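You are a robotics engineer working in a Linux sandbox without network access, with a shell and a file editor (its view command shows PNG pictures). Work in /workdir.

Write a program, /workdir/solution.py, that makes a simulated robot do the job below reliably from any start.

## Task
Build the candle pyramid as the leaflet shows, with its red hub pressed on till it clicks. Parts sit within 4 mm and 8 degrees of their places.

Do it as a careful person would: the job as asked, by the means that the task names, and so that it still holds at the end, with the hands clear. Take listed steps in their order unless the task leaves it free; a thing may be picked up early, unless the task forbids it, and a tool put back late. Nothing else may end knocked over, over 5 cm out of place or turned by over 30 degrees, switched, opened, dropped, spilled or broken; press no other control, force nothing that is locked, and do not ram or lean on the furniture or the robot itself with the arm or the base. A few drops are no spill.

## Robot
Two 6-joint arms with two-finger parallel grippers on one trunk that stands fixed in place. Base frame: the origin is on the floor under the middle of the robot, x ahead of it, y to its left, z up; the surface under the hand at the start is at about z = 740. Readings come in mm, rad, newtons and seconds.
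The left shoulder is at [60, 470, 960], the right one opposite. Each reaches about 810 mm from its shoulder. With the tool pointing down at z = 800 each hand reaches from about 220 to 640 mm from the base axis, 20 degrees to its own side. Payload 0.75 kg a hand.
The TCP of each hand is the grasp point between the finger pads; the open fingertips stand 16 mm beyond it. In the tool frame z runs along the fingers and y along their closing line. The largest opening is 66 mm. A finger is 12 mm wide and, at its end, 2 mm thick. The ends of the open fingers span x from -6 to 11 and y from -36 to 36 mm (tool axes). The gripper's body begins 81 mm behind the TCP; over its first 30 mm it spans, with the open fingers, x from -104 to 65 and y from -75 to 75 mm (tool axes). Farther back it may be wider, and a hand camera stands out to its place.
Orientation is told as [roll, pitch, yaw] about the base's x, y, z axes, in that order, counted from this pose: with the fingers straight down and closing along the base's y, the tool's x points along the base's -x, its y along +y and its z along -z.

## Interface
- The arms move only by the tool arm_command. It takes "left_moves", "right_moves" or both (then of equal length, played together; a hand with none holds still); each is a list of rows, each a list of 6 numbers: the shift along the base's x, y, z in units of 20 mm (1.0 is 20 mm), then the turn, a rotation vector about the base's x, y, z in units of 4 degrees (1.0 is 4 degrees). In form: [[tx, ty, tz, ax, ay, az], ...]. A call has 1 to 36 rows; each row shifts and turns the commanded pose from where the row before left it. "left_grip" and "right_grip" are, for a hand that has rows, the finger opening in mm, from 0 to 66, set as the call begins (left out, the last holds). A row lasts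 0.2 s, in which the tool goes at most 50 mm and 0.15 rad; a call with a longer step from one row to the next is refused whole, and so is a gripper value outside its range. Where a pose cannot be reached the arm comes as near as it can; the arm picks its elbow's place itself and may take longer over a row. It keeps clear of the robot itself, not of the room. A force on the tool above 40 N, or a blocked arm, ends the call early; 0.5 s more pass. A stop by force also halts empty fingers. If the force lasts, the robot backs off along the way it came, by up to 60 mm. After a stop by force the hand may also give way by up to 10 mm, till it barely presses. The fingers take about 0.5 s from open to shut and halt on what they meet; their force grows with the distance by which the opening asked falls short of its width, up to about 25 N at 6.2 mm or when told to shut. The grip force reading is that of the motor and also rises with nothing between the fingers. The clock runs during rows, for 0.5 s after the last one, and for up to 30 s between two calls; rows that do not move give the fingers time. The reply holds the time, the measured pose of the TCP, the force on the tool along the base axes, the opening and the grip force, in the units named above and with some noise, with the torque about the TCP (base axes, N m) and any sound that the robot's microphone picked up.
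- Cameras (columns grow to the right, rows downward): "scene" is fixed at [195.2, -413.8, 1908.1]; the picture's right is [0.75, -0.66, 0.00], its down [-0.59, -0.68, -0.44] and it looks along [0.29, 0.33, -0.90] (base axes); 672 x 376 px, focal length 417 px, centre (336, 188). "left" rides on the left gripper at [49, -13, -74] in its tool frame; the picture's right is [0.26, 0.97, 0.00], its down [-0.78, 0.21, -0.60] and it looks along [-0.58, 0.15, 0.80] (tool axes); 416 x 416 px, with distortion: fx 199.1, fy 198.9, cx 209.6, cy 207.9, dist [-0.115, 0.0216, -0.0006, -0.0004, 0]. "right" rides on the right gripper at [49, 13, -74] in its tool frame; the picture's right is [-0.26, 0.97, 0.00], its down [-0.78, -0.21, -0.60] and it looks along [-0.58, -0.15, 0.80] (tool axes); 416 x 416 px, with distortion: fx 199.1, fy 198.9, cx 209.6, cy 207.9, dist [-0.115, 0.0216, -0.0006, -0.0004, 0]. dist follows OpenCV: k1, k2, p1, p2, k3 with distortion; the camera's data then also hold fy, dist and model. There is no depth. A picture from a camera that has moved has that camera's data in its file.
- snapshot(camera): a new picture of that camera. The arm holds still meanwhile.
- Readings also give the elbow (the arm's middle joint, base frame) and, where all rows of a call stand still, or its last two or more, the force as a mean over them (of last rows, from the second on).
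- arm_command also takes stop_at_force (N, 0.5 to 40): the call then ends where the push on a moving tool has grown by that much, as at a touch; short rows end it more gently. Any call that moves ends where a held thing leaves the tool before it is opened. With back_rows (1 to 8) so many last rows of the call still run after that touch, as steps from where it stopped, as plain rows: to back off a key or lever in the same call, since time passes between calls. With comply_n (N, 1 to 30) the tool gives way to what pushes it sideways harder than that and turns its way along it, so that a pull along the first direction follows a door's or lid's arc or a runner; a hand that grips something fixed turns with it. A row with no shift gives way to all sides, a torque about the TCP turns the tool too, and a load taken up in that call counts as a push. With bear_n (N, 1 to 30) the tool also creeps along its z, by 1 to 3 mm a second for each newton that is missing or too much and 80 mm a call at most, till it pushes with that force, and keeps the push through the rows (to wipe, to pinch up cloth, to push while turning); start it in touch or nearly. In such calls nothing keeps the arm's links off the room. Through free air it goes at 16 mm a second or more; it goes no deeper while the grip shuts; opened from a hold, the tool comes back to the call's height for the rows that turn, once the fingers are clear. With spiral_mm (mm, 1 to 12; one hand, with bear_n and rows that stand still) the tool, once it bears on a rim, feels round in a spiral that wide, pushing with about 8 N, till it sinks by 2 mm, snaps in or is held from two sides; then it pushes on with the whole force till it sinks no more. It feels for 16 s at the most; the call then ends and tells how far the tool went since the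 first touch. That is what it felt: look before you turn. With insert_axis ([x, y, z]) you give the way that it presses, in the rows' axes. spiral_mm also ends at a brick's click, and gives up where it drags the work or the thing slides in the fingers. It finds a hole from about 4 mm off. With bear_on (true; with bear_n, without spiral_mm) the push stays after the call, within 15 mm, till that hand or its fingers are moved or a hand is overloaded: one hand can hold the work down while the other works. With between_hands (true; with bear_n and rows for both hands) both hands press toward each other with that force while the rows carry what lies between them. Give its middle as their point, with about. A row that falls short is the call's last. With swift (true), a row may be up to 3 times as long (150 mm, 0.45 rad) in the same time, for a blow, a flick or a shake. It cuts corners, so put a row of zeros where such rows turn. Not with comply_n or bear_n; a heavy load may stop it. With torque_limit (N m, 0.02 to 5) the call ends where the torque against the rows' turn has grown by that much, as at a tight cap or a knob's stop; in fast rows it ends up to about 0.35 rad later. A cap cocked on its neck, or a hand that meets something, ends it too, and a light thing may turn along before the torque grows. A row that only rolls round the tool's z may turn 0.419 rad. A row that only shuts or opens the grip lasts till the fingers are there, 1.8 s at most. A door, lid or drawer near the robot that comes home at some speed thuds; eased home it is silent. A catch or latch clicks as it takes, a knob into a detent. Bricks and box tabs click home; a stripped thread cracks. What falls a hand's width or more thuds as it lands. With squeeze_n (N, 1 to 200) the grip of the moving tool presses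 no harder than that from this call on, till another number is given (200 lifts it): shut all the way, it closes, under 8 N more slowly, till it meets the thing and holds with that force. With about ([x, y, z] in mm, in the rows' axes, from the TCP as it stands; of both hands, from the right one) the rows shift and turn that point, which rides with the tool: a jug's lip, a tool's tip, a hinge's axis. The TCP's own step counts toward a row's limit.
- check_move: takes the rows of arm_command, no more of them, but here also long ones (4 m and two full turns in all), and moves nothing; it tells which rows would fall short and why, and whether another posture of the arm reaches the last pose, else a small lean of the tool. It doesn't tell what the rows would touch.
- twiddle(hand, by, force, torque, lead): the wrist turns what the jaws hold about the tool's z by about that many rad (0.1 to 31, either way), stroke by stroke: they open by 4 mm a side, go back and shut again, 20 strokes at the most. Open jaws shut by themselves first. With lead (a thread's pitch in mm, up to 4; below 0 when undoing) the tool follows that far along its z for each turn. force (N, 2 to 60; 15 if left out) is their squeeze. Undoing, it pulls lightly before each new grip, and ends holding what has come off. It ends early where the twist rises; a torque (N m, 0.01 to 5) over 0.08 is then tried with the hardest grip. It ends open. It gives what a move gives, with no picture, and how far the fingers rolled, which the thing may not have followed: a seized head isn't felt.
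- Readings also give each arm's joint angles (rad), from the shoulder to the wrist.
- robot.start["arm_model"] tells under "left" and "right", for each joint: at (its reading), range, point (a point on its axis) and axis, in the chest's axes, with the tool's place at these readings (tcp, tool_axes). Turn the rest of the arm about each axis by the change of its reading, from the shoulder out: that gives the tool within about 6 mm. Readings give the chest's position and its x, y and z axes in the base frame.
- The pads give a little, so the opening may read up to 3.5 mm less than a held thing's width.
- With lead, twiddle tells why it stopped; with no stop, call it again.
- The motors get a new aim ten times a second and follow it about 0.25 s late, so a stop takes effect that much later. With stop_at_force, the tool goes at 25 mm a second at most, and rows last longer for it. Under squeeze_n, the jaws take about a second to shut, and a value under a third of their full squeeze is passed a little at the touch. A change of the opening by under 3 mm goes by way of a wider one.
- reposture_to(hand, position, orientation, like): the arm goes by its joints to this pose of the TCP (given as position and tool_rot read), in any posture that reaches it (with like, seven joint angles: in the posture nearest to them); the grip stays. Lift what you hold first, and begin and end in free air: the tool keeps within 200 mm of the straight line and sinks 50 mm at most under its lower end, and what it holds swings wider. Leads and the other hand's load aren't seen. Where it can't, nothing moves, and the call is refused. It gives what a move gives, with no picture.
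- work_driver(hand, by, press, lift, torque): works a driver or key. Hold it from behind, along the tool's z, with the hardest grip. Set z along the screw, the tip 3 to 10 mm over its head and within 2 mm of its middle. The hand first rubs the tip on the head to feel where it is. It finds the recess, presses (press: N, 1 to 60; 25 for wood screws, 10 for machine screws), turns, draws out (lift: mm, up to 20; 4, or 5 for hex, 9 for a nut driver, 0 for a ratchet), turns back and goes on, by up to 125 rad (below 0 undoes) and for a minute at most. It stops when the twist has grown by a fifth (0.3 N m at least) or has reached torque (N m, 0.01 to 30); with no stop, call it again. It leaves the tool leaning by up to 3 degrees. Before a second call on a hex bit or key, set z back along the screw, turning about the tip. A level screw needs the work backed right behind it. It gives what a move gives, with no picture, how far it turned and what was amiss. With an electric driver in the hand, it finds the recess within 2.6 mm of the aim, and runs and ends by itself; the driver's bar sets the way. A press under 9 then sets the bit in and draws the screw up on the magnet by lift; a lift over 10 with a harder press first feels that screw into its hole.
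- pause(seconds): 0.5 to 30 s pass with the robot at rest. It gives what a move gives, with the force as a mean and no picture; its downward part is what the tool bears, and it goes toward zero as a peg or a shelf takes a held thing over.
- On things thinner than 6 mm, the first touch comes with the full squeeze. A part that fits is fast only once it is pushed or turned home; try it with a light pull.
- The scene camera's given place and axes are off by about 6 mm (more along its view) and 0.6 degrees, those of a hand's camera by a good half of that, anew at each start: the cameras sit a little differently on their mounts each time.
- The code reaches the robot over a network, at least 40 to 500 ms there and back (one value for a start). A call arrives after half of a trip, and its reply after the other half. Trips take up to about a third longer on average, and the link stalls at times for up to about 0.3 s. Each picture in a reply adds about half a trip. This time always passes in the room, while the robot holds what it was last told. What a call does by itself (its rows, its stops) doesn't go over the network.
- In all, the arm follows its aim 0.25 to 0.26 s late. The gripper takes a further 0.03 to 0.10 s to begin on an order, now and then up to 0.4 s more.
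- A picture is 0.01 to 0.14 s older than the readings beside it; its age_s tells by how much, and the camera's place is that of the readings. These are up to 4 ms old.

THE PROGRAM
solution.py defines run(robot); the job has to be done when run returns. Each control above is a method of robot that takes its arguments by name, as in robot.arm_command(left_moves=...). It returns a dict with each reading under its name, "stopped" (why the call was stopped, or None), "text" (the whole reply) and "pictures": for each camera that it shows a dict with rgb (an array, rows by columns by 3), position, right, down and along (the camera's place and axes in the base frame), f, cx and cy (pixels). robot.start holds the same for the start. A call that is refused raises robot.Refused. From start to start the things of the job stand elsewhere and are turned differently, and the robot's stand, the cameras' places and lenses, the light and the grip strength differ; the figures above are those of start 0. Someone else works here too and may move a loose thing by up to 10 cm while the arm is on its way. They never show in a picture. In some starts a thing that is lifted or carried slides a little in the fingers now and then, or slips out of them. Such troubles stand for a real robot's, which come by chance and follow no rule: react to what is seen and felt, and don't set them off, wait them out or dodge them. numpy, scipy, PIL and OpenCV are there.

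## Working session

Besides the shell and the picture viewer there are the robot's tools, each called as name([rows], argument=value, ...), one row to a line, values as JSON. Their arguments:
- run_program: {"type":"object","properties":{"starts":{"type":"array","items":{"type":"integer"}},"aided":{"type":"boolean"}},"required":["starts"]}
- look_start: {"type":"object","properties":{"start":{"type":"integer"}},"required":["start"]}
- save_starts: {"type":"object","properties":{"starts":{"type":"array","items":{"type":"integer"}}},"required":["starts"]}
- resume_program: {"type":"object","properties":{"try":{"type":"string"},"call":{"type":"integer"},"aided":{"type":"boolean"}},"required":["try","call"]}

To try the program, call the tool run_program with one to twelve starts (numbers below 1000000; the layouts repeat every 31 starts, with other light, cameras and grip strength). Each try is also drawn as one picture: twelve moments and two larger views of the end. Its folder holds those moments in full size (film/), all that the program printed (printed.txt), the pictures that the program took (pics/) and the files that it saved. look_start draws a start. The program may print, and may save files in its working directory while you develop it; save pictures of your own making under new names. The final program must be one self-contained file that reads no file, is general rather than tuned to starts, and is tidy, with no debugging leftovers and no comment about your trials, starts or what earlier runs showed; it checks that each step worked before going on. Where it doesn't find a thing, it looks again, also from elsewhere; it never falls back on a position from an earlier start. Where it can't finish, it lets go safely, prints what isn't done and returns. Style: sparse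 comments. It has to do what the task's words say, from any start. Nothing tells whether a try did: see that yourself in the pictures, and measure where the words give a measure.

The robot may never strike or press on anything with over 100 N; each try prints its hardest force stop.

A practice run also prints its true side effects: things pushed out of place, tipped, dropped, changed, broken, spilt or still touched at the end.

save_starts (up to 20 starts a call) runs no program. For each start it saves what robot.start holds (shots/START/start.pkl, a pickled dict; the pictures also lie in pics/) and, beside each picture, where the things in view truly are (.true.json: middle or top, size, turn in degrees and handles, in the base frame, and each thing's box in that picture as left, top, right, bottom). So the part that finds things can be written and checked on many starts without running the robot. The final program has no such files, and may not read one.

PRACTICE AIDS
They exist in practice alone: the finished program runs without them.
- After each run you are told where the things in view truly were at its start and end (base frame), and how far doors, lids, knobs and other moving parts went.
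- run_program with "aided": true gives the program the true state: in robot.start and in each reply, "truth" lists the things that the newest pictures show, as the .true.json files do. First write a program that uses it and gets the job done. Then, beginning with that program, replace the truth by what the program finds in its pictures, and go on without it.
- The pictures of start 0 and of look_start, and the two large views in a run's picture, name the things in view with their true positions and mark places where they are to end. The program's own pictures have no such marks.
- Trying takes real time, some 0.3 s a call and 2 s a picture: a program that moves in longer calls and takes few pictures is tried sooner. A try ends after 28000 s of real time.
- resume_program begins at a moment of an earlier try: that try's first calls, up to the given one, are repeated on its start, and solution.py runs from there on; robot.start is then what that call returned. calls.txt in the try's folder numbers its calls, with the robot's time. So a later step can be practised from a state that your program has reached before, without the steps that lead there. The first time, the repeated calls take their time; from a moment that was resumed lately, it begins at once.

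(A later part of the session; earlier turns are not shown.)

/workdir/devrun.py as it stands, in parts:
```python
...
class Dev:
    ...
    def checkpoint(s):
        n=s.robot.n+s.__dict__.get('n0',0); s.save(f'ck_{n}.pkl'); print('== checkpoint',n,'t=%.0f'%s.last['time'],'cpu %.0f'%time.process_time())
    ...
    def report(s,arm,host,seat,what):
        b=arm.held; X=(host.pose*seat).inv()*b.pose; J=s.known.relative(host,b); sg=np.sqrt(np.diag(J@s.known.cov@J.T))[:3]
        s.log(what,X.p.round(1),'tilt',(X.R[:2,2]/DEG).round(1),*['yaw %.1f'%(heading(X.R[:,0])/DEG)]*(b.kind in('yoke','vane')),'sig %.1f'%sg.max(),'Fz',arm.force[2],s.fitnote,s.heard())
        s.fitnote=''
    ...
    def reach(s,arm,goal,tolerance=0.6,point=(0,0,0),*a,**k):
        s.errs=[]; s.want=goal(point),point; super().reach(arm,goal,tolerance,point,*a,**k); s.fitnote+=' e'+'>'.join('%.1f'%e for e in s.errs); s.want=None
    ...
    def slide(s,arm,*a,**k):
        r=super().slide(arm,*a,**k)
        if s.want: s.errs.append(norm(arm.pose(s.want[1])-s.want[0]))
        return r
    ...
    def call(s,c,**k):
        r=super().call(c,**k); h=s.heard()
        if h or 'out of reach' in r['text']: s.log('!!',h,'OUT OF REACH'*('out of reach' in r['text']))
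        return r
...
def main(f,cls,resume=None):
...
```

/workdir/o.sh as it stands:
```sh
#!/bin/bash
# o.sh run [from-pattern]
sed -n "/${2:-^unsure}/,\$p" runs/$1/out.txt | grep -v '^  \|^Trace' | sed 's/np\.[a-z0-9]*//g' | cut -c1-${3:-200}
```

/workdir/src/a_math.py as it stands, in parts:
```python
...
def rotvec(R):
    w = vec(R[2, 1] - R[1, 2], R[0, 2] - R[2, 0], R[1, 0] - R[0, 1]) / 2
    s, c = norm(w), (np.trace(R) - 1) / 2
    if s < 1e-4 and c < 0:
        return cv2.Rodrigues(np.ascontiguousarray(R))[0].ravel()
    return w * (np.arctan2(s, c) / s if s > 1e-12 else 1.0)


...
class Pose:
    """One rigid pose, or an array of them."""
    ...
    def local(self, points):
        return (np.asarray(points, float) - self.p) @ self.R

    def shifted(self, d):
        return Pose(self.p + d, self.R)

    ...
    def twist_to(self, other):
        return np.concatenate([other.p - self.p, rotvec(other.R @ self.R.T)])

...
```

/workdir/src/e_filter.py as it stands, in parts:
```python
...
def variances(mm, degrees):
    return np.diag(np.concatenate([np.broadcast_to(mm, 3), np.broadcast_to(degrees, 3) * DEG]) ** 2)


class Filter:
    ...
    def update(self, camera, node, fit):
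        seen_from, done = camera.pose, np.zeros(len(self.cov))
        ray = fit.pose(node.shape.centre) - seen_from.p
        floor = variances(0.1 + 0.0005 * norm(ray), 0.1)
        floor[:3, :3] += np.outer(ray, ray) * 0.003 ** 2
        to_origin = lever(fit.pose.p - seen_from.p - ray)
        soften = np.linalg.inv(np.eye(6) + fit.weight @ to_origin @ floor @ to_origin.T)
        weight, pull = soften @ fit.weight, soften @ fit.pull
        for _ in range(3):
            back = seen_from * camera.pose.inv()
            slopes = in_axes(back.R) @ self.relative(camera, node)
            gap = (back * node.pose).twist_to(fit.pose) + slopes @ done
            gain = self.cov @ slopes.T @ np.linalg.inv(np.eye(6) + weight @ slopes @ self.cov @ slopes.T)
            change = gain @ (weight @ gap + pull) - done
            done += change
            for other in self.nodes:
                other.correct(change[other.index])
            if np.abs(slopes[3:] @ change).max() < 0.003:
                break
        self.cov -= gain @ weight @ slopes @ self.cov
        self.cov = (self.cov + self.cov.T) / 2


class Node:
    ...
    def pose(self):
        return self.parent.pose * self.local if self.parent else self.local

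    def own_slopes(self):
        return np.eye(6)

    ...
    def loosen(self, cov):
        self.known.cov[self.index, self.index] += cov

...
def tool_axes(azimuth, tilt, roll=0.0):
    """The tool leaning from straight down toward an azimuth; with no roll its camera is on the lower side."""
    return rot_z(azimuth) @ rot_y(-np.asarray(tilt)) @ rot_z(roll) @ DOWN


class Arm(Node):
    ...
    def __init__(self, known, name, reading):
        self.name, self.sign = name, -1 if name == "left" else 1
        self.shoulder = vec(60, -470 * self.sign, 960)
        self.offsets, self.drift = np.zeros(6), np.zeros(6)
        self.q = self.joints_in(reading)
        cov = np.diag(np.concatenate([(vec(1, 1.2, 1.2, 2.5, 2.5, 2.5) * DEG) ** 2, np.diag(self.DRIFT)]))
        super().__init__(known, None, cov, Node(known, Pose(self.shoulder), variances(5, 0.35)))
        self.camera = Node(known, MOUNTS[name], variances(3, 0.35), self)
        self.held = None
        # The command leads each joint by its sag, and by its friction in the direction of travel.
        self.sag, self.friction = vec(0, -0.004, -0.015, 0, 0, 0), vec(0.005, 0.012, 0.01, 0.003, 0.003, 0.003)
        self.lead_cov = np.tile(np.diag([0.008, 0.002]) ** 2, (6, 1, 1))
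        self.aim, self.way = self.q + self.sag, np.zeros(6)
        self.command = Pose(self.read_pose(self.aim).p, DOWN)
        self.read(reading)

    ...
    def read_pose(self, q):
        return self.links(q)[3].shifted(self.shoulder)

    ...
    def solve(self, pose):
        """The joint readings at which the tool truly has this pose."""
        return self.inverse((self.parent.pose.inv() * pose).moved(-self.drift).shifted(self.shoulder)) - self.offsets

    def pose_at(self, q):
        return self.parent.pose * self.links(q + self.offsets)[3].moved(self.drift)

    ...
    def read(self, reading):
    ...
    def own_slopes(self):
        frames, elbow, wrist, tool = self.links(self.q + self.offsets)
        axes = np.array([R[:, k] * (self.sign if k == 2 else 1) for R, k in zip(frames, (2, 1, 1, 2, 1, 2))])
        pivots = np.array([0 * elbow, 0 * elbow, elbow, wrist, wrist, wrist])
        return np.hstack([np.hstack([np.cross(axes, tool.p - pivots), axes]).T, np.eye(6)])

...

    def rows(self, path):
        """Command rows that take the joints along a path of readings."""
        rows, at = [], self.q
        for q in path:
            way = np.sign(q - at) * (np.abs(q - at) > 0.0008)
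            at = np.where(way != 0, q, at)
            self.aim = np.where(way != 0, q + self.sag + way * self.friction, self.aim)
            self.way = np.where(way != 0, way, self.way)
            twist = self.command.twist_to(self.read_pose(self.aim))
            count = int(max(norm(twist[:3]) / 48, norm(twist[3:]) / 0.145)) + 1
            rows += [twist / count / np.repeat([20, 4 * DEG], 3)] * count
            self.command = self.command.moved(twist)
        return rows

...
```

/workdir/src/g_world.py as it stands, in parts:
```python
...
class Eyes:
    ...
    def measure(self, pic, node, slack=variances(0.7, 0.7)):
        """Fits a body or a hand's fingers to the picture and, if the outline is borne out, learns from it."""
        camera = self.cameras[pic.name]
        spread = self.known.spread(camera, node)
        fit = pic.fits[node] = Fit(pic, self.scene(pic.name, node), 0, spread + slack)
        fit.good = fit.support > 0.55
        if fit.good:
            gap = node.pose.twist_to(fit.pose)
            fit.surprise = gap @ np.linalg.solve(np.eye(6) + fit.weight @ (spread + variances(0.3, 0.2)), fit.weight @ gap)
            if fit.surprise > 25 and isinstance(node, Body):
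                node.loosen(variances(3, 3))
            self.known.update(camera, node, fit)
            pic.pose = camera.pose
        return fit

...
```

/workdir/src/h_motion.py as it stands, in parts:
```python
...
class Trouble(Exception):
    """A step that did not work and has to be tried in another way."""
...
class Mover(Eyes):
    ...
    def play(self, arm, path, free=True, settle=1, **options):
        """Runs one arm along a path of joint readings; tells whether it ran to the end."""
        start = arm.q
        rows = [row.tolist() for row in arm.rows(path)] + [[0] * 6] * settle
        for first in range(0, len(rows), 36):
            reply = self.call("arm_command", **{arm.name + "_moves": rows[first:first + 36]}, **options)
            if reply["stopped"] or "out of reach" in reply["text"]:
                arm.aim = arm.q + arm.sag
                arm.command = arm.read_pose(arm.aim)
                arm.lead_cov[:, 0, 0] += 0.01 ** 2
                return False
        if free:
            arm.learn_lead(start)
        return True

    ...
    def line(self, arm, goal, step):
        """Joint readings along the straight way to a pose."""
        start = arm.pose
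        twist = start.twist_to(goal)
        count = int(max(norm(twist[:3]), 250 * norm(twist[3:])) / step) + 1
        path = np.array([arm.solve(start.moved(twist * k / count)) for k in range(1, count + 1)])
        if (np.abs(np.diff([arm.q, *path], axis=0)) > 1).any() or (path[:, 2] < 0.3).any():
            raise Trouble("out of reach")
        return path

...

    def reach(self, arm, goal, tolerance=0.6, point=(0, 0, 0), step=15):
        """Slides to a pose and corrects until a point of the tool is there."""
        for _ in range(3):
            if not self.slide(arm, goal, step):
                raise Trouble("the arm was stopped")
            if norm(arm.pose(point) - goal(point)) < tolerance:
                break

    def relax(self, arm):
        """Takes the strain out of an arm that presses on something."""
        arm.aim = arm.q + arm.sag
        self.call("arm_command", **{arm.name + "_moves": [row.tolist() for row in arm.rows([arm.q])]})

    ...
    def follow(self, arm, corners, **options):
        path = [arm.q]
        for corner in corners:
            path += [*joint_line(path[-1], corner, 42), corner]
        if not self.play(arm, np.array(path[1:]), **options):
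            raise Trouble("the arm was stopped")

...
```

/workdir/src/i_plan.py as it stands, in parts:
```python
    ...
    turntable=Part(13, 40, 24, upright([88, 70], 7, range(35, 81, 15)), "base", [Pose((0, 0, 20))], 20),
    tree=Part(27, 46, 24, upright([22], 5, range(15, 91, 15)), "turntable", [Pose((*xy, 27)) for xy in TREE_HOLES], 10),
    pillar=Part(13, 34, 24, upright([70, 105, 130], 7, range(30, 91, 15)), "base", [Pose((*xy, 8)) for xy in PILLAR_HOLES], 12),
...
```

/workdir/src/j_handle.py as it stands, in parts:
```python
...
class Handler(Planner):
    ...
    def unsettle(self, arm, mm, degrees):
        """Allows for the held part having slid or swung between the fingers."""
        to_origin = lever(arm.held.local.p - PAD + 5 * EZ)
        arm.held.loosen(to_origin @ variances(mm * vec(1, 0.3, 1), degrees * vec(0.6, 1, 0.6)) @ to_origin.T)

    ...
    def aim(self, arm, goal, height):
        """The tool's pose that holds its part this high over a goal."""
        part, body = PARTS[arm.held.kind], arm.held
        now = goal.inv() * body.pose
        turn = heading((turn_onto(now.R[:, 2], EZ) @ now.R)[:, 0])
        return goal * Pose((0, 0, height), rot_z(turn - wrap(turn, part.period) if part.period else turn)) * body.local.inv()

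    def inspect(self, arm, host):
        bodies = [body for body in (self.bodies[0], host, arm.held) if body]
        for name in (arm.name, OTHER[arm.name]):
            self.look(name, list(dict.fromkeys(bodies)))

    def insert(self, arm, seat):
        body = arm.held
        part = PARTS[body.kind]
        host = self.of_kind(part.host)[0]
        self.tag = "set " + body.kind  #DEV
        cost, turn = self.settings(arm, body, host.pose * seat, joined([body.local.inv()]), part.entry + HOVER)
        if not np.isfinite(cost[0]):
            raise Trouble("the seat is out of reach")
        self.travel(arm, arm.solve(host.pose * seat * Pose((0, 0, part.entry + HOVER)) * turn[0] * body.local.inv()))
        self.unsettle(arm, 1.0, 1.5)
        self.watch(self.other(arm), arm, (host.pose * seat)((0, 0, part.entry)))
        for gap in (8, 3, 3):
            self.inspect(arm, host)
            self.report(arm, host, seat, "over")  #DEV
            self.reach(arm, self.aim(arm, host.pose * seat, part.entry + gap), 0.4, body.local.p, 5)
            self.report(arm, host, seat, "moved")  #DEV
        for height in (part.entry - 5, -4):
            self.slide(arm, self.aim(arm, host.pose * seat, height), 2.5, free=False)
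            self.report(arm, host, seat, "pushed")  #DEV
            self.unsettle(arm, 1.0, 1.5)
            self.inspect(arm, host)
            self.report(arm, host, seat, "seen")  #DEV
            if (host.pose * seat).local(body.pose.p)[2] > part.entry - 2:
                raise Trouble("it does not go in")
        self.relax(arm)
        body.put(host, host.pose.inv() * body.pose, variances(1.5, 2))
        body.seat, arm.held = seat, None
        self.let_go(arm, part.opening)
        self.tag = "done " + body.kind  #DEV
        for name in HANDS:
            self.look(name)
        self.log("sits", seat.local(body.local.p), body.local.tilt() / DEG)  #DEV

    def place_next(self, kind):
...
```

```bash
cd /workdir; python - <<'E'
import re
p='src/e_filter.py'; s=open(p).read()
i=s.index('    def rows(self, path):')
s=s[:i]+'''    def settled(self):
        """Joint angles that give the tool's read place at its commanded wrist angles.

        The robot solves a command's position exactly but its orientation only roughly, so the readings of single
        joints say little about their lag.
        """
        q = self.aim - self.sag - self.way * self.friction
        for _ in range(2):
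            q[:3] += np.linalg.solve(self.own_slopes()[:3, :3], self.read_pose(self.q).p - self.read_pose(q).p)
        return q

    def rows(self, path):
        """Command rows that take the joints along a path of readings."""
        rows, at = [], self.settled()
        for q in path:
            way = np.sign(q - at) * (np.abs(q - at) > 0.0008)
            at = np.where(way != 0, q, at)
            self.aim = np.where(way != 0, q + self.sag + way * self.friction, self.aim)
            self.way = np.where(way != 0, way, self.way)
            twist = self.command.twist_to(self.read_pose(self.aim))
            count = int(max(norm(twist[:3]) / 48, norm(twist[3:]) / 0.145)) + 1
            rows += [twist / count / np.repeat([20, 4 * DEG], 3)] * count
            self.command = self.command.moved(twist)
        return rows

    def learn_lead(self, before):
        """After a free move: corrects the large joints' sag and friction by where they came to rest."""
        now = self.settled()
        travel = norm((now - before)[1:5])
        for j, cov in enumerate(self.lead_cov):
            cov += np.diag([0.0008 ** 2 + (0.012 * travel) ** 2, 0.0002 ** 2 + (0.002 * travel) ** 2])
            beyond = self.aim[j] - now[j] - self.sag[j]
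            moved = (now[j] - before[j]) * self.way[j] > 0.003
            if moved or abs(beyond) > self.friction[j]:
                slope = vec(1, self.way[j] if moved else np.sign(beyond))
                gain = cov @ slope / (slope @ cov @ slope + 0.0015 ** 2)
                change = gain * (beyond - slope[1] * self.friction[j])
                self.sag[j], self.friction[j] = self.sag[j] + change[0], np.clip(self.friction[j] + change[1], 0.001, 0.025)
                cov -= np.outer(gain, slope @ cov)
'''
s=s.replace("vec(0.005, 0.012, 0.01, 0.003, 0.003, 0.003)","vec(0.005, 0.014, 0.008, 0.002, 0.003, 0.002)").replace("** 2, (6, 1, 1))","** 2, (3, 1, 1))")
open(p,'w').write(s)
p='src/h_motion.py'; s=open(p).read()
s=s.replace("        start = arm.q\n        rows","        start = arm.settled()\n        rows")
s=s.replace("        start = arm.pose\n        twist","        start = arm.pose_at(arm.settled())\n        twist")
s=s.replace("for _ in range(3):\n            if not self.slide","for _ in range(5):\n            if not self.slide")
s=s.replace("                arm.aim = arm.q + arm.sag\n                arm.command","                arm.aim, arm.way = arm.q + arm.sag, np.zeros(6)\n                arm.command")
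open(p,'w').write(s)
E
cat > solution.py <<'E'
import sys; sys.path.insert(0,'/workdir')
from devrun import *
def job(M):
    R=np.random.default_rng(0)
    for h,p,az,tilt in (('left',(480,100,960),-.5,.8),('right',(520,-150,930),1.2,1.1)):
        arm=M.arms[h]; G=Pose(p,tool_axes(az,tilt)); M.follow(arm,[arm.solve(G)])
        for k in range(16):
            g=G.shifted(R.normal(0,2,3)+EZ*(6 if k%4==0 else 0)); M.fitnote=''; M.reach(arm,g,0.8,step=5); print(M.robot.n,M.fitnote,(1e3*arm.sag[:3]).round(1),(1e3*arm.friction[:3]).round(1))
        for k in range(4):
            M.fitnote=''; M.reach(arm,G.shifted(EZ*10),1,step=5); M.reach(arm,G,1,step=5); a=arm.pose.p; M.slide(arm,G.shifted(-4*EZ),1.5); print('descent',M.fitnote,a-G.p,arm.pose.p-G.p)
        M.follow(arm,[arm.solve(G.shifted((-100,-300*arm.sign,80)))])
run=main(job,Handler)
E
```

```text
(no output)
```

run_program(starts=[0], aided=true)

```text
start 0: the program ran to its end; ended at 182 s after 156 calls; force stops 0; side effects: none; picture: runs/020_start0/film.png
truly, at the start (base frame, mm): pyramid base middle [484.0, 4.0, 760.0], turned -85.0 degrees; turntable middle [579.0, -512.0, 835.0], turned 41.0 degrees; little fir tree middle [380.0, 163.0, 772.0], turned -178.0 degrees; pyramid candle middle [323.0, 427.0, 782.0], turned -94.0 degrees; little fir tree middle [345.0, 297.0, 772.0], turned -118.0 degrees; pyramid candle middle [320.0, 382.0, 782.0], turned -94.0 degrees; little fir tree middle [291.0, 75.0, 772.0], turned 111.0 degrees; pyramid candle middle [316.0, 337.0, 782.0], turned -94.0 degrees; turned pillar middle [504.0, -216.0, 841.0], turned -76.0 degrees; turned pillar middle [514.0, -260.0, 841.0], turned -76.0 degrees; turned pillar middle [525.0, -303.0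, 841.0], turned -76.0 degrees; three-armed yoke middle [366.0, -220.0, 745.0], turned -88.0 degrees; pyramid vane middle [579.0, 436.0, 747.0], turned -12.0 degrees; pyramid vane middle [508.0, 365.0, 765.0], turned 0.0 degrees; pyramid vane middle [404.0, 346.0, 747.0], turned 79.0 degrees; pyramid vane middle [508.0, 265.0, 765.0], turned 0.0 degrees
truly, at the end (base frame, mm): pyramid base middle [484.0, 4.0, 760.0], turned -85.0 degrees; turntable middle [579.0, -512.0, 835.0], turned 41.0 degrees; little fir tree middle [380.0, 163.0, 772.0], turned -178.0 degrees; pyramid candle middle [323.0, 427.0, 782.0], turned -94.0 degrees; little fir tree middle [345.0, 297.0, 772.0], turned -118.0 degrees; pyramid candle middle [320.0, 382.0, 782.0], turned -94.0 degrees; little fir tree middle [291.0, 75.0, 772.0], turned 111.0 degrees; pyramid candle middle [316.0, 337.0, 782.0], turned -94.0 degrees; turned pillar middle [504.0, -216.0, 841.0], turned -76.0 degrees; turned pillar middle [514.0, -260.0, 841.0], turned -76.0 degrees; turned pillar middle [525.0, -303.0, 841.0], turned -76.0 degrees; three-armed yoke middle [366.0, -220.0, 745.0], turned -88.0 degrees; pyramid vane middle [579.0, 436.0, 747.0], turned -12.0 degrees; pyramid vane middle [508.0, 365.0, 765.0], turned 0.0 degrees; pyramid vane middle [404.0, 346.0, 747.0], turned 79.0 degrees; pyramid vane middle [508.0, 265.0, 765.0], turned 0.0 degrees
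```

```bash
cd /workdir; cat runs/020*/out.txt
```

```text
3  e1.5>0.4 [ -1.6 -12.  -17.3] [ 5.4 11.7  8.9]
7  e1.0>1.5>2.7>0.8 [ -0.8 -12.5 -15. ] [ 5.8 11.9  6.9]
12  e1.0>2.4>1.2>1.8>1.2 [ -2.3 -12.2 -15.2] [ 6.2 12.1  6.6]
17  e1.9>1.1>2.0>0.9>0.8 [ -2.1 -10.1 -16.4] [ 6.3 11.7  6.2]
18  e0.7 [ -1.6  -9.9 -17. ] [ 6.3 11.6  6. ]
20  e1.8>0.7 [ -1.6 -10.  -17.9] [ 6.3 11.6  6.2]
25  e1.1>1.1>0.8>1.3>1.1 [ -1.6 -11.2 -15.9] [ 6.3 11.7  6.7]
27  e1.7>0.7 [ -1.6  -9.8 -19.9] [ 6.3 12.2  7.4]
28  e0.4 [ -1.7 -10.3 -19.9] [ 6.3 12.4  7.4]
31  e3.3>1.1>0.6 [ -1.9 -10.  -17.3] [ 5.7 12.2  8. ]
32  e0.4 [ -1.7 -10.3 -16.9] [ 5.8 12.2  8.1]
37  e1.9>1.3>1.5>1.4>1.2 [ -0.5  -8.3 -20.8] [ 5.8 12.5  8.4]
41  e1.3>2.2>3.8>0.5 [ -0.3 -11.6 -18.2] [ 5.6 12.   8.7]
43  e1.0>0.5 [ -1.1 -12.6 -17.2] [ 5.8 12.   8.6]
47  e0.8>1.2>1.4>0.6 [ -1.2 -11.7 -15.4] [ 5.8 11.9  8.4]
48  e0.7 [ -1.6 -11.  -16.3] [ 5.7 11.8  8.2]
descent  e0.2 e0.3 [ 0.2   0.27 -0.08] [ 0.05  0.46 -5.2 ]
descent  e1.0 e1.4>0.9 [ 0.59 -0.06 -0.68] [ 0.6  -0.17 -3.3 ]
descent  e1.8>0.8 e1.3>1.6>1.4>1.4>0.3 [ 0.2   0.27 -0.08] [ 0.13  0.64 -3.43]
descent  e0.9 e0.6 [ 0.4   0.42 -0.27] [ 0.24  0.2  -5.06]
72  e3.1>3.2>1.8>0.3 [  3.1 -10.3 -12.6] [ 4.  14.1  9.1]
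77  e1.8>0.9>1.6>0.8>2.0 [  3.2  -8.7 -13.8] [ 4.3 12.6  7. ]
79  e2.4>0.7 [  4.   -8.3 -16.6] [ 4.5 12.8  6.3]
80  e0.3 [  4.2  -8.3 -16.8] [ 4.4 12.8  6.3]
85  e1.7>1.0>0.9>2.0>1.3 [  2.9  -9.2 -13.9] [ 4.9 13.1  6.7]
90  e1.6>1.6>0.8>0.9>1.4 [  3.6  -8.5 -15.2] [ 4.7 13.3  6.5]
93  e2.6>1.8>0.5 [  3.6  -9.9 -17.7] [ 4.7 13.5  6.7]
98  e1.6>1.1>1.2>0.9>0.6 [  4.5  -7.  -18.9] [ 4.8 13.6  7.6]
103  e2.3>1.0>2.4>1.6>0.4 [  1.9  -8.6 -17.5] [ 4.8 13.4  7.7]
108  e1.7>2.2>1.9>0.8>1.1 [  2.5 -11.1 -15.4] [ 4.9 13.2  7.4]
113  e1.7>2.2>3.2>2.4>0.7 [  4.8 -11.9 -16.7] [ 4.2 12.5  6.7]
118  e2.5>1.2>1.3>1.5>0.9 [  2.6  -8.3 -17. ] [ 4.4 12.6  6.8]
121  e1.2>1.2>0.8 [  3.4  -9.5 -16.1] [ 4.6 13.   6.5]
126  e1.9>1.2>1.7>1.6>1.2 [  3.5 -10.7 -19.1] [ 4.5 12.6  6.2]
129  e2.1>1.1>0.5 [  3.8  -9.8 -17.7] [ 4.6 12.8  6.6]
130  e0.8 [  3.5  -8.8 -18.2] [ 4.7 12.6  6.6]
descent  e1.1>1.3>1.3>0.3 e0.9 [0.41 0.53 0.57] [ 0.21  0.44 -4.76]
descent  e1.4>1.2>0.7 e1.2>1.3>3.3>3.2>1.6 [-0.56 -1.18 -0.99] [ 0.44  0.38 -3.22]
descent  e1.5>1.4>0.9 e0.6 [0.21 0.44 0.27] [-0.09  0.17 -2.95]
descent  e2.7>0.4 e2.0>0.8 [ 0.64 -0.56 -0.02] [-0.66 -1.05 -4.34]
cpu 1.754284729 calls 156
```

```bash
cd /workdir; python - <<'E'
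p='src/h_motion.py'; s=open(p).read()
i=s.index('    def reach(self'); j=s.index('    def relax')
s=s[:i]+'''    def reach(self, arm, goal, tolerance=0.8, point=(0, 0, 0), step=15, weights=vec(1, 1, 1)):
        """Slides to a pose and corrects until a point of the tool is there."""
        for k in range(7):
            if norm((arm.pose(point) - goal(point)) * weights) < tolerance * (1 + 0.15 * k) and norm(rotvec(arm.pose.R @ goal.R.T)) < DEG:
                break
            if not self.slide(arm, goal, step):
                raise Trouble("the arm was stopped")

    def lower(self, arm, goal, step, wobble=0.0):
        """Slides into contact; the wrist may circle meanwhile to work a peg into its hole."""
        path = self.line(arm, goal, step)
        phase = np.arange(len(path)) * 1.1
        size = wobble / HAND * np.minimum(np.arange(len(path))[::-1] / 3, 1)
        sideways = size * np.sin(phase) / np.sin(path[:, 4])
        path[:, 3:] += np.column_stack([sideways, size * np.cos(phase), -sideways * np.cos(path[:, 4])])
        return self.play(arm, path, free=False)

'''+s[j:]
s=s.replace('''        arm.aim = arm.q + arm.sag
        self.call("arm_command", **{arm.name + "_moves": [row.tolist() for row in arm.rows([arm.q])]})''','''        arm.aim, arm.way = arm.q + arm.sag, np.zeros(6)
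        self.play(arm, [arm.q], free=False, settle=0)''')
open(p,'w').write(s)
p='src/j_handle.py'; s=open(p).read()
i=s.index('        for gap in (8, 3, 3):'); j=s.index('        self.relax(arm)')
s=s[:i]+'''        self.inspect(arm, host)
        self.report(arm, host, seat, "far")  #DEV
        self.reach(arm, self.aim(arm, host.pose * seat, part.entry + 6), 2, body.local.p, 5)
        for attempt in range(8):
            self.inspect(arm, host)
            self.report(arm, host, seat, "over")  #DEV
            stray = self.random.normal(0, 0.7 * (attempt > 2), 3) * (1, 1, 0)
            self.reach(arm, self.aim(arm, host.pose * seat, part.entry + 3).shifted(stray), 0.6, body.local.p, 5, vec(1, 1, 0.3))
            self.report(arm, host, seat, "moved")  #DEV
            if self.push(arm, host, seat, part.entry - 6, 1.5 * (attempt > 0), stray) < part.entry - 2.5:
                break
            self.slide(arm, arm.pose.shifted(EZ * 5), 5, free=False)
            self.unsettle(arm, 0.7, 1)
        else:
            raise Trouble("it does not go in")
        for beyond in (3, 8, 15):
            if self.push(arm, host, seat, -beyond, 1.0 * (beyond > 3)) < 1.5:
                break
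'''+s[j:]
s=s.replace('''    def insert(self''','''    def push(self, arm, host, seat, height, wobble, stray=0):
        """Lowers the held part toward a height over its seat; gives the height that it is then seen at."""
        goal = self.aim(arm, host.pose * seat, height).shifted(stray)
        self.lower(arm, goal, max(0.5 if wobble else 1.5, norm(goal.p - arm.pose.p) / 30), wobble)
        self.report(arm, host, seat, "pushed")  #DEV
        self.unsettle(arm, 1.0, 1.5)
        host.loosen(variances(0.2, (0.2, 0.2, 0.2 if host.kind == "base" else 3)))
        self.inspect(arm, host)
        self.report(arm, host, seat, "seen")  #DEV
        return (host.pose * seat).local(arm.held.pose.p)[2]

    def insert(self''')
open(p,'w').write(s)
p='src/g_world.py'; s=open(p).read()
s=s.replace("fit.good = fit.support > 0.55","fit.good = fit.support > (0.42 if node.parent and isinstance(node, Body) else 0.52)")
open(p,'w').write(s)
E
cat > solution.py <<'E'
import sys; sys.path.insert(0,'/workdir')
from devrun import *
def job(M):
    arm=[a for a in M.arms.values() if a.held][0]
    M.insert(arm,PARTS['tree'].seats[SEAT]); M.checkpoint()
    for kind in ['tree']*2+['pillar']*3+['yoke']+['candle']*3+['hub']: M.place_next(kind)
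SEAT=0
run=main(job,Handler,'017_start0/ck_112.pkl')
E
./o.sh 017_start0 "checkpoint 95"
```

```text
== checkpoint 95 t=219 cpu 49
97 tree [((0.01), 'left', (4)), ((0.01), 'left', (4)), ((0.01), 'right', (4))]
106 at grip [-0.75 -0.27  0.89  0.55 -0.05  0.64]
110 closed 26.1 [-0.04  0.55 -0.18  0.03 -0.27 -0.03]
112 lifted 26.1 [-0.07  0.1  -0.14  0.07  0.4  -0.07]
== checkpoint 112 t=250 cpu 51
117 over [ 5.5  0.2 24.7] tilt [ 0.1 -0.1] sig 0.4 Fz 2.1 .51,ba101/0.70,tr105/0.55 r:tu261/0.76,ba213/0.68,tr19/0.95 
120 moved [ 0.8 -1.3 19.5] tilt [-0.3  0.3] sig 0.6 Fz 2.1  e4.1>1.6>2.1 
122 over [ 1.2 -1.7 18.5] tilt [-0.2  0.1] sig 0.4 Fz 2.1 0.51,ba99/0.74,tr105/0.54 r:tu255/0.71,ba211/0.65,tr9/0.56 
125 moved [-1.   0.2 10.4] tilt [ 0.1 -0.2] sig 0.6 Fz -2.2  e1.8>1.4>2.8 
127 over [ 0.2 -0.3 10.6] tilt [ 0.1 -0.3] sig 0.4 Fz -2.2 .47,ba119/0.62,tr104/0.56 r:tu244/0.76,ba215/0.69,tr10/0.70 
130 moved [-1.   0.8  9.5] tilt [ 0.2 -0.2] sig 0.6 Fz -4.7  e5.3>4.3>3.7 
131 pushed [-0.  -1.5 10.7] tilt [-0.2  0.5] sig 0.6 Fz 2.6  
133 seen [ 0.6 -1.6 10.8] tilt [-0.1  0.4] sig 1.2 Fz 2.6 .48,ba105/0.66,tr102/0.50 r:tu247/0.74,ba212/0.67,tr8/0.50 
dev.Trouble: it does not go in
cpu 53.733141364000005 calls 133
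```

resume_program(try="017_start0", call=112, aided=true)

```text
start 0: the program ran to its end; ended at 426 s after 105 calls; force stops 0; side effects: none; picture: runs/021_start0/film.png
truly, at the start (base frame, mm): pyramid base middle [484.0, 4.0, 760.0], turned -85.0 degrees; turntable middle [579.0, -512.0, 835.0], turned 41.0 degrees; little fir tree middle [380.0, 163.0, 772.0], turned -178.0 degrees; pyramid candle middle [323.0, 427.0, 782.0], turned -94.0 degrees; little fir tree middle [345.0, 297.0, 772.0], turned -118.0 degrees; pyramid candle middle [320.0, 382.0, 782.0], turned -94.0 degrees; little fir tree middle [291.0, 75.0, 772.0], turned 111.0 degrees; pyramid candle middle [316.0, 337.0, 782.0], turned -94.0 degrees; turned pillar middle [504.0, -216.0, 841.0], turned -76.0 degrees; turned pillar middle [514.0, -260.0, 841.0], turned -76.0 degrees; turned pillar middle [525.0, -303.0, 841.0], turned -76.0 degrees; three-armed yoke middle [366.0, -220.0, 745.0], turned -88.0 degrees; pyramid vane middle [579.0, 436.0, 747.0], turned -12.0 degrees; pyramid vane middle [508.0, 365.0, 765.0], turned 0.0 degrees; pyramid vane middle [404.0, 346.0, 747.0], turned 79.0 degrees; pyramid vane middle [508.0, 265.0, 765.0], turned 0.0 degrees
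truly, at the end (base frame, mm): pyramid base middle [484.0, 4.0, 760.0], turned -85.0 degrees; turntable middle [484.0, 7.0, 864.0], turned 102.0 degrees; little fir tree middle [518.0, 13.0, 821.0], turned 7.0 degrees; pyramid candle middle [323.0, 427.0, 782.0], turned -94.0 degrees; little fir tree middle [345.0, 297.0, 772.0], turned -118.0 degrees; pyramid candle middle [320.0, 382.0, 782.0], turned -94.0 degrees; little fir tree middle [462.0, 30.0, 820.0], turned 169.0 degrees; pyramid candle middle [316.0, 337.0, 782.0], turned -94.0 degrees; turned pillar middle [504.0, -216.0, 841.0], turned -76.0 degrees; turned pillar middle [514.0, -260.0, 841.0], turned -76.0 degrees; turned pillar middle [525.0, -303.0, 841.0], turned -76.0 degrees; three-armed yoke middle [366.0, -220.0, 745.0], turned -88.0 degrees; pyramid vane middle [579.0, 436.0, 747.0], turned -12.0 degrees; pyramid vane middle [508.0, 365.0, 765.0], turned 0.0 degrees; pyramid vane middle [404.0, 346.0, 747.0], turned 79.0 degrees; pyramid vane middle [508.0, 265.0, 765.0], turned 0.0 degrees
^^^^^^^^^^^^^^^^^^^^^^^^^^^^^^^^^^^^^^^^^^^^^^^^^^^^^^
ValueError: max() iterable argument is empty
```

```bash
cd /workdir; ./o.sh 021_start0 "resume"
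```

```text
resume gap [(1.0488088481701894), (0.6164414002968718)]
5 far [ 3.7  3.6 23.7] tilt [ 0.1 -0.2] sig 0.3 Fz 2.9 0.51,ba102/0.71,tr99/0.57 r:tu259/0.75,ba206/0.67,tr29/0.90 
14 over [-2.5  2.7 13.6] tilt [-1.4  1.4] sig 1.3 Fz -3.4 .48,ba110/0.58,tr109/0.55 r:tu252/0.73,ba208/0.66,tr12/0.67 
21 moved [-0.8 -0.4 11.5] tilt [-0.2 -0.1] sig 1.4 Fz -5.4  e2.4>1.2>1.9>1.3>1.3>2.4>1.7 
22 pushed [-2.   0.9  8.1] tilt [-0.3  0.3] sig 1.4 Fz 4.3  
24 seen [-0.4 -2.4 10.1] tilt [-2.9  0.2] sig 0.8 Fz 4.3 .47,ba103/0.66,tr102/0.61 r:tu253/0.80,ba209/0.63,tr0/0.00 
27 over [ 0.6 -3.6 14.3] tilt [-3.2  0.6] sig 0.7 Fz -5.6 0.49,ba99/0.75,tr101/0.62 r:tu256/0.77,ba213/0.65,tr0/0.00 
30 moved [ 0.4  0.2 13.4] tilt [-0.6  0.1] sig 0.9 Fz 3.3  e1.5>1.8>0.5 
31 pushed [ 5.2 -0.8  9.6] tilt [-0.8  0.7] sig 0.9 Fz 4.3  
33 seen [ 4.4 -2.8 10. ] tilt [-1.   0.7] sig 0.6 Fz 4.3 .48,ba115/0.62,tr100/0.56 r:tu257/0.78,ba210/0.66,tr16/0.75 
36 over [ 5.1 -2.6 11.6] tilt [-1.2  0.8] sig 0.5 Fz -5.0 .50,ba118/0.67,tr105/0.57 r:tu259/0.76,ba212/0.64,tr16/0.62 
39 moved [-0.5 -0.5 13.5] tilt [-0.5  0.3] sig 0.7 Fz 1.4  e4.0>1.5>0.9 
40 pushed [ 0.  -0.8  6.2] tilt [-0.8  0.2] sig 0.7 Fz 2.8  
42 seen [ 0.3 -0.9  5.6] tilt [-0.4 -0.2] sig 0.7 Fz 2.8 0.50,ba128/0.65,tr99/0.60 r:tu243/0.77,ba213/0.68,tr9/0.78 
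43 pushed [ 1.  -1.9  3.5] tilt [-0.8  0.8] sig 0.8 Fz 4.8  
45 seen [ 0.7 -0.5  3.1] tilt [-1.2  0.6] sig 0.7 Fz 4.8 0.42,ba130/0.65,tr93/0.59 r:tu242/0.78,ba215/0.67,tr16/0.88 
46 pushed [ 1.1 -4.6  2.2] tilt [-0.6  1.3] sig 0.8 Fz 4.4  
48 seen [ 0.9 -1.3  3. ] tilt [-1.1  1.9] sig 0.8 Fz 4.4 0.45,ba120/0.61,tr98/0.60 r:tu242/0.78,ba209/0.63,tr0/0.00 
49 pushed [ 0.1 -6.5  2.2] tilt [-0.9  1.9] sig 0.9 Fz 9.2  
51 seen [ 1.4 -1.5  3.2] tilt [-1.1  2.1] sig 1.0 Fz 9.2 /0.41,ba98/0.67,tr93/0.54 r:tu242/0.79,ba211/0.68,tr0/0.00 
56 sits [ 0.   -1.66  3.14] 1.94
== checkpoint 168 t=327 cpu 10
58 tree [((0.01), 'left', (4)), ((0.01), 'right', (4))]
68 at grip [-0.67  0.7  -0.06  0.36  0.3   0.51]
70 closed 25.8 [0.97 0.96 0.45 0.48 0.25 0.51]
72 lifted 25.8 [-0.84 -0.11 -0.73  0.32  0.34 -0.3 ]
== checkpoint 184 t=361 cpu 11
77 far [-0.2 -0.3 25.6] tilt [-0.9  0. ] sig 0.4 Fz 2.0 0.51,ba77/0.56,tr103/0.66 r:tu269/0.77,ba248/0.73,tr19/0.95 
80 over [-0.5 -0.9 16. ] tilt [-0.6 -0.2] sig 0.3 Fz 1.6 0.49,ba92/0.57,tr104/0.57 r:tu260/0.77,ba241/0.68,tr14/1.00 
85 moved [-0.8  0.7 12.8] tilt [-0.2 -0. ] sig 0.6 Fz -2.6  e0.6>0.6>1.3>1.9>1.1 
86 pushed [ 0.4 -1.2  6.6] tilt [-0.9  0.3] sig 0.7 Fz 2.6  
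88 seen [-0.1 -0.9  4.8] tilt [-0.4  2. ] sig 0.6 Fz 2.6 0.52,ba93/0.54,tr103/0.66 r:tu238/0.75,ba245/0.69,tr20/0.80 
89 pushed [-0.5 -0.6  1.6] tilt [-0.5  0.1] sig 0.7 Fz 6.4  
91 seen [ 0.4 -0.6  2.4] tilt [ 0. -1.] sig 0.5 Fz 6.4 /0.52,ba88/0.59,tr99/0.61 r:tu233/0.74,ba238/0.68,tr16/0.94 
92 pushed [-1.5 -0.3  0. ] tilt [-0.   0.6] sig 0.7 Fz 10.7  
94 seen [2.  0.  2.5] tilt [ 1.2 -4.3] sig 0.8 Fz 10.7 0.37,ba87/0.48,tr103/0.69 r:tu231/0.62,ba242/0.75,tr19/1.00 
95 pushed [-0.7 -3.2 -0.1] tilt [0.1 1.3] sig 0.9 Fz 14.5  
97 seen [ 0.1 -1.5  2.7] tilt [ 0.6 -0.3] sig 0.7 Fz 14.5 /0.47,ba75/0.63,tr91/0.65 r:tu214/0.67,ba234/0.72,tr22/0.82 
102 sits [-0.1  -0.19  2.62] 0.48
== checkpoint 214 t=409 cpu 16
105 tree [((inf), 'left', (0))]
ValueError: max() iterable argument is empty
cpu 15.049614647999999 calls 105
```

```bash
cd /workdir; sed -i 's/\[Pose((\*xy, 27)) for xy in TREE_HOLES\], 10)/[Pose((*xy, 29.7)) for xy in TREE_HOLES], 7.3)/' src/i_plan.py
sed -i 's/self.push(arm, host, seat, part.entry - 6, 1.5 \* (attempt > 0), stray)/self.push(arm, host, seat, part.entry - 7, 1.5 * (attempt > 1), stray)/' src/j_handle.py
cat > solution.py <<'E'
import sys; sys.path.insert(0,'/workdir')
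from devrun import *
def job(M):
    for a in M.arms.values(): a.sag[3:]=0; a.friction[3:]=(.002,.003,.002); a.lead_cov=a.lead_cov[:3]
    for kind in ['pillar']*3+['yoke']+['candle']*3+['hub']: M.place_next(kind)
run=main(job,Handler,'021_start0/ck_214.pkl')
E
```

```text
(no output)
```

resume_program(try="021_start0", call=214, aided=true)

```text
start 0: the program ran to its end; ended at 552 s after 105 calls; force stops 0; side effects: py pillar0 is still touched; py tree0 is still touched; picture: runs/022_start0/film.png
truly, at the start (base frame, mm): pyramid base middle [484.0, 4.0, 760.0], turned -85.0 degrees; turntable middle [579.0, -512.0, 835.0], turned 41.0 degrees; little fir tree middle [380.0, 163.0, 772.0], turned -178.0 degrees; pyramid candle middle [323.0, 427.0, 782.0], turned -94.0 degrees; little fir tree middle [345.0, 297.0, 772.0], turned -118.0 degrees; pyramid candle middle [320.0, 382.0, 782.0], turned -94.0 degrees; little fir tree middle [291.0, 75.0, 772.0], turned 111.0 degrees; pyramid candle middle [316.0, 337.0, 782.0], turned -94.0 degrees; turned pillar middle [504.0, -216.0, 841.0], turned -76.0 degrees; turned pillar middle [514.0, -260.0, 841.0], turned -76.0 degrees; turned pillar middle [525.0, -303.0, 841.0], turned -76.0 degrees; three-armed yoke middle [366.0, -220.0, 745.0], turned -88.0 degrees; pyramid vane middle [579.0, 436.0, 747.0], turned -12.0 degrees; pyramid vane middle [508.0, 365.0, 765.0], turned 0.0 degrees; pyramid vane middle [404.0, 346.0, 747.0], turned 79.0 degrees; pyramid vane middle [508.0, 265.0, 765.0], turned 0.0 degrees
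truly, at the end (base frame, mm): pyramid base middle [484.0, 4.0, 760.0], turned -85.0 degrees; turntable middle [485.0, 8.0, 864.0], turned 111.0 degrees; little fir tree middle [505.0, 66.0, 790.0], turned 12.0 degrees; pyramid candle middle [323.0, 427.0, 782.0], turned -94.0 degrees; little fir tree middle [345.0, 297.0, 772.0], turned -118.0 degrees; pyramid candle middle [320.0, 382.0, 782.0], turned -94.0 degrees; little fir tree middle [409.0, 51.0, 771.0], turned 13.0 degrees; pyramid candle middle [316.0, 337.0, 782.0], turned -94.0 degrees; turned pillar middle [562.0, 12.0, 852.0], turned 71.0 degrees; turned pillar middle [513.0, -261.0, 841.0], turned -76.0 degrees; turned pillar middle [524.0, -304.0, 841.0], turned -76.0 degrees; three-armed yoke middle [366.0, -220.0, 745.0], turned -88.0 degrees; pyramid vane middle [579.0, 436.0, 747.0], turned -12.0 degrees; pyramid vane middle [508.0, 365.0, 765.0], turned 0.0 degrees; pyramid vane middle [404.0, 346.0, 747.0], turned 79.0 degrees; pyramid vane middle [508.0, 265.0, 765.0], turned 0.0 degrees
ndle.py", line 100, in insert
    raise Trouble("it does not go in")
dev.Trouble: it does not go in
```

```bash
cd /workdir; ./o.sh 022_start0 "resume" 170
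```

```text
resume gap [(2.77668867538301), (0.7681145747868611)]
3 pillar [((0.28), 'right', (14)), ((0.15), 'right', (2)), ((0.01), 'right', (2))]
12 at grip [ 0.09 -0.81 -0.3  -0.68 -0.13 -0.14]
14 closed 14.5 [ 0.8   0.18 -0.92 -0.52 -0.21 -0.16]
16 lifted 14.5 [ 3.43  0.75 -7.99 -0.37  3.74  0.15]
== checkpoint 230 t=446 cpu 5
21 far [ 2.1  1.1 24.6] tilt [ 0.6 -0. ] sig 1.1 Fz 2.4 58 r:pi181/0.64,ba10/1.00 l:ba170/0.65,pi29/0.00 
27 over [ 0.5  1.3 18.5] tilt [-0.1 -0.8] sig 1.0 Fz 2.4 .3 r:pi167/0.65,ba11/0.82 l:ba162/0.58,pi35/0.00 
32 moved [ 0.7 -0.  13.5] tilt [-0.1 -0.4] sig 1.0 Fz -4.2  e1.3>1.4>1.1>1.9>1.7 
33 pushed [-0.7  4.2 13.3] tilt [ 0.7 -0.8] sig 1.0 Fz 5.9  
35 seen [-1.5  4.  13.4] tilt [ 0.7 -0.5] sig 1.3 Fz 5.9  r:pi167/0.63,ba11/0.79 l:ba163/0.61,pi22/0.00 
38 over [ 0.8  3.2 15. ] tilt [ 0.2 -0.4] sig 1.2 Fz -6.6  r:pi168/0.65,ba9/0.75 l:ba145/0.60,pi22/0.00 
41 moved [-0.3 -0.  14. ] tilt [-0.1 -0.5] sig 1.2 Fz -6.8  e2.6>1.5>1.1 
42 pushed [-2.5  3.4 13.2] tilt [ 0.7 -0.7] sig 1.2 Fz 7.0  
44 seen [-1.8  3.1 13.6] tilt [ 0.1 -0.6] sig 1.2 Fz 7.0  r:pi163/0.66,ba13/0.92 l:ba179/0.56,pi29/0.00 
47 over [-0.2  2.3 17.2] tilt [-0.3 -0.7] sig 1.2 Fz -5.4  r:pi163/0.63,ba11/0.96 l:ba165/0.59,pi30/0.00 
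54 moved [ 1.2  2.3 14.6] tilt [ 0.  -0.7] sig 1.2 Fz 4.1  e2.2>1.7>1.6>4.2>2.5>2.5>2.6 
55 pushed [-5.   4.3 14.6] tilt [ 0.7 -1.4] sig 1.2 Fz 6.2  
57 seen [-2.3  4.5 14.4] tilt [-0.4 -1.9] sig 1.2 Fz 6.2  r:pi164/0.59,ba10/0.65 l:ba156/0.59,pi20/0.00 
60 over [-2.2  4.9 16.6] tilt [-0.4 -2.4] sig 1.2 Fz -4.9  r:pi165/0.58,ba9/0.75 l:ba164/0.57,pi28/0.00 
62 moved [ 0.7  0.7 13.6] tilt [-0.2 -0.7] sig 1.2 Fz 2.5  e1.1>1.4 
63 pushed [ 0.9  7.5 14.1] tilt [ 0.7 -1.2] sig 1.3 Fz 6.4  
65 seen [ 0.2  7.6 13.7] tilt [ 0.9 -0.8] sig 1.2 Fz 6.4  r:pi167/0.61,ba16/0.94 l:ba158/0.60,pi16/0.04 
68 over [ 2.   9.1 19. ] tilt [ 0.2 -1.2] sig 1.1 Fz -5.3  r:pi170/0.74,ba18/1.00 l:ba161/0.63,pi22/0.00 
69 moved [-0.2  0.4 14.1] tilt [-0.2 -0.6] sig 1.1 Fz -5.2  e1.1 
70 pushed [ 0.1  6.1 12.2] tilt [ 0.4 -1.1] sig 1.1 Fz 5.7  
72 seen [-1.6  6.9 12.8] tilt [ 1.  -1.5] sig 1.2 Fz 5.7  r:pi161/0.66,ba10/0.69 l:ba128/0.54,pi20/0.00 
75 over [-1.4  8.9 17.9] tilt [ 0.9 -2.1] sig 1.1 Fz -5.2  r:pi169/0.61,ba19/0.95 l:ba143/0.55,pi24/0.00 
82 moved [ 0.8  1.4 13.8] tilt [-0.3 -0.3] sig 1.2 Fz -5.4  e1.5>1.4>1.3>1.5>2.0>1.7>2.0 
83 pushed [-4.7  3.8 13.1] tilt [ 0.4 -1.1] sig 1.2 Fz 4.4  
85 seen [-5.4  4.6 12.9] tilt [ 0.9 -1.2] sig 1.4 Fz 4.4  r:pi166/0.59,ba12/0.80 l:ba138/0.59,pi19/0.04 
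88 over [-4.8  3.1 15.7] tilt [ 0.1 -1.3] sig 1.2 Fz -5.2  r:pi167/0.62,ba7/0.43 l:ba133/0.56,pi16/0.00 
91 moved [-1.   0.9 14.2] tilt [-0.1 -0.5] sig 1.2 Fz 3.0  e3.3>1.9>1.1 
92 pushed [-2.3  6.4 13.4] tilt [ 0.8 -1.1] sig 1.2 Fz 4.9  
94 seen [-2.6  6.6 12.8] tilt [ 0.9 -0.8] sig 1.3 Fz 4.9  r:pi163/0.63,ba16/0.89 l:ba126/0.49,pi15/0.00 
97 over [-1.5  5.8 16.6] tilt [ 0.6 -0.8] sig 1.3 Fz -6.4  r:pi161/0.62,ba18/0.83 l:ba126/0.51,pi16/0.00 
101 moved [ 0.9  1.2 14.3] tilt [-0.3 -0.5] sig 1.3 Fz -5.8  e2.8>3.4>1.7>0.8 
102 pushed [ 1.5  6.1 11.9] tilt [ 0.3 -0.9] sig 1.3 Fz 5.8  
104 seen [ 0.3  6.8 12.7] tilt [ 0.8 -1.1] sig 1.4 Fz 5.8  r:pi166/0.56,ba22/1.00 l:ba141/0.56,pi17/0.05 
dev.Trouble: it does not go in
cpu 14.537870644 calls 105
```

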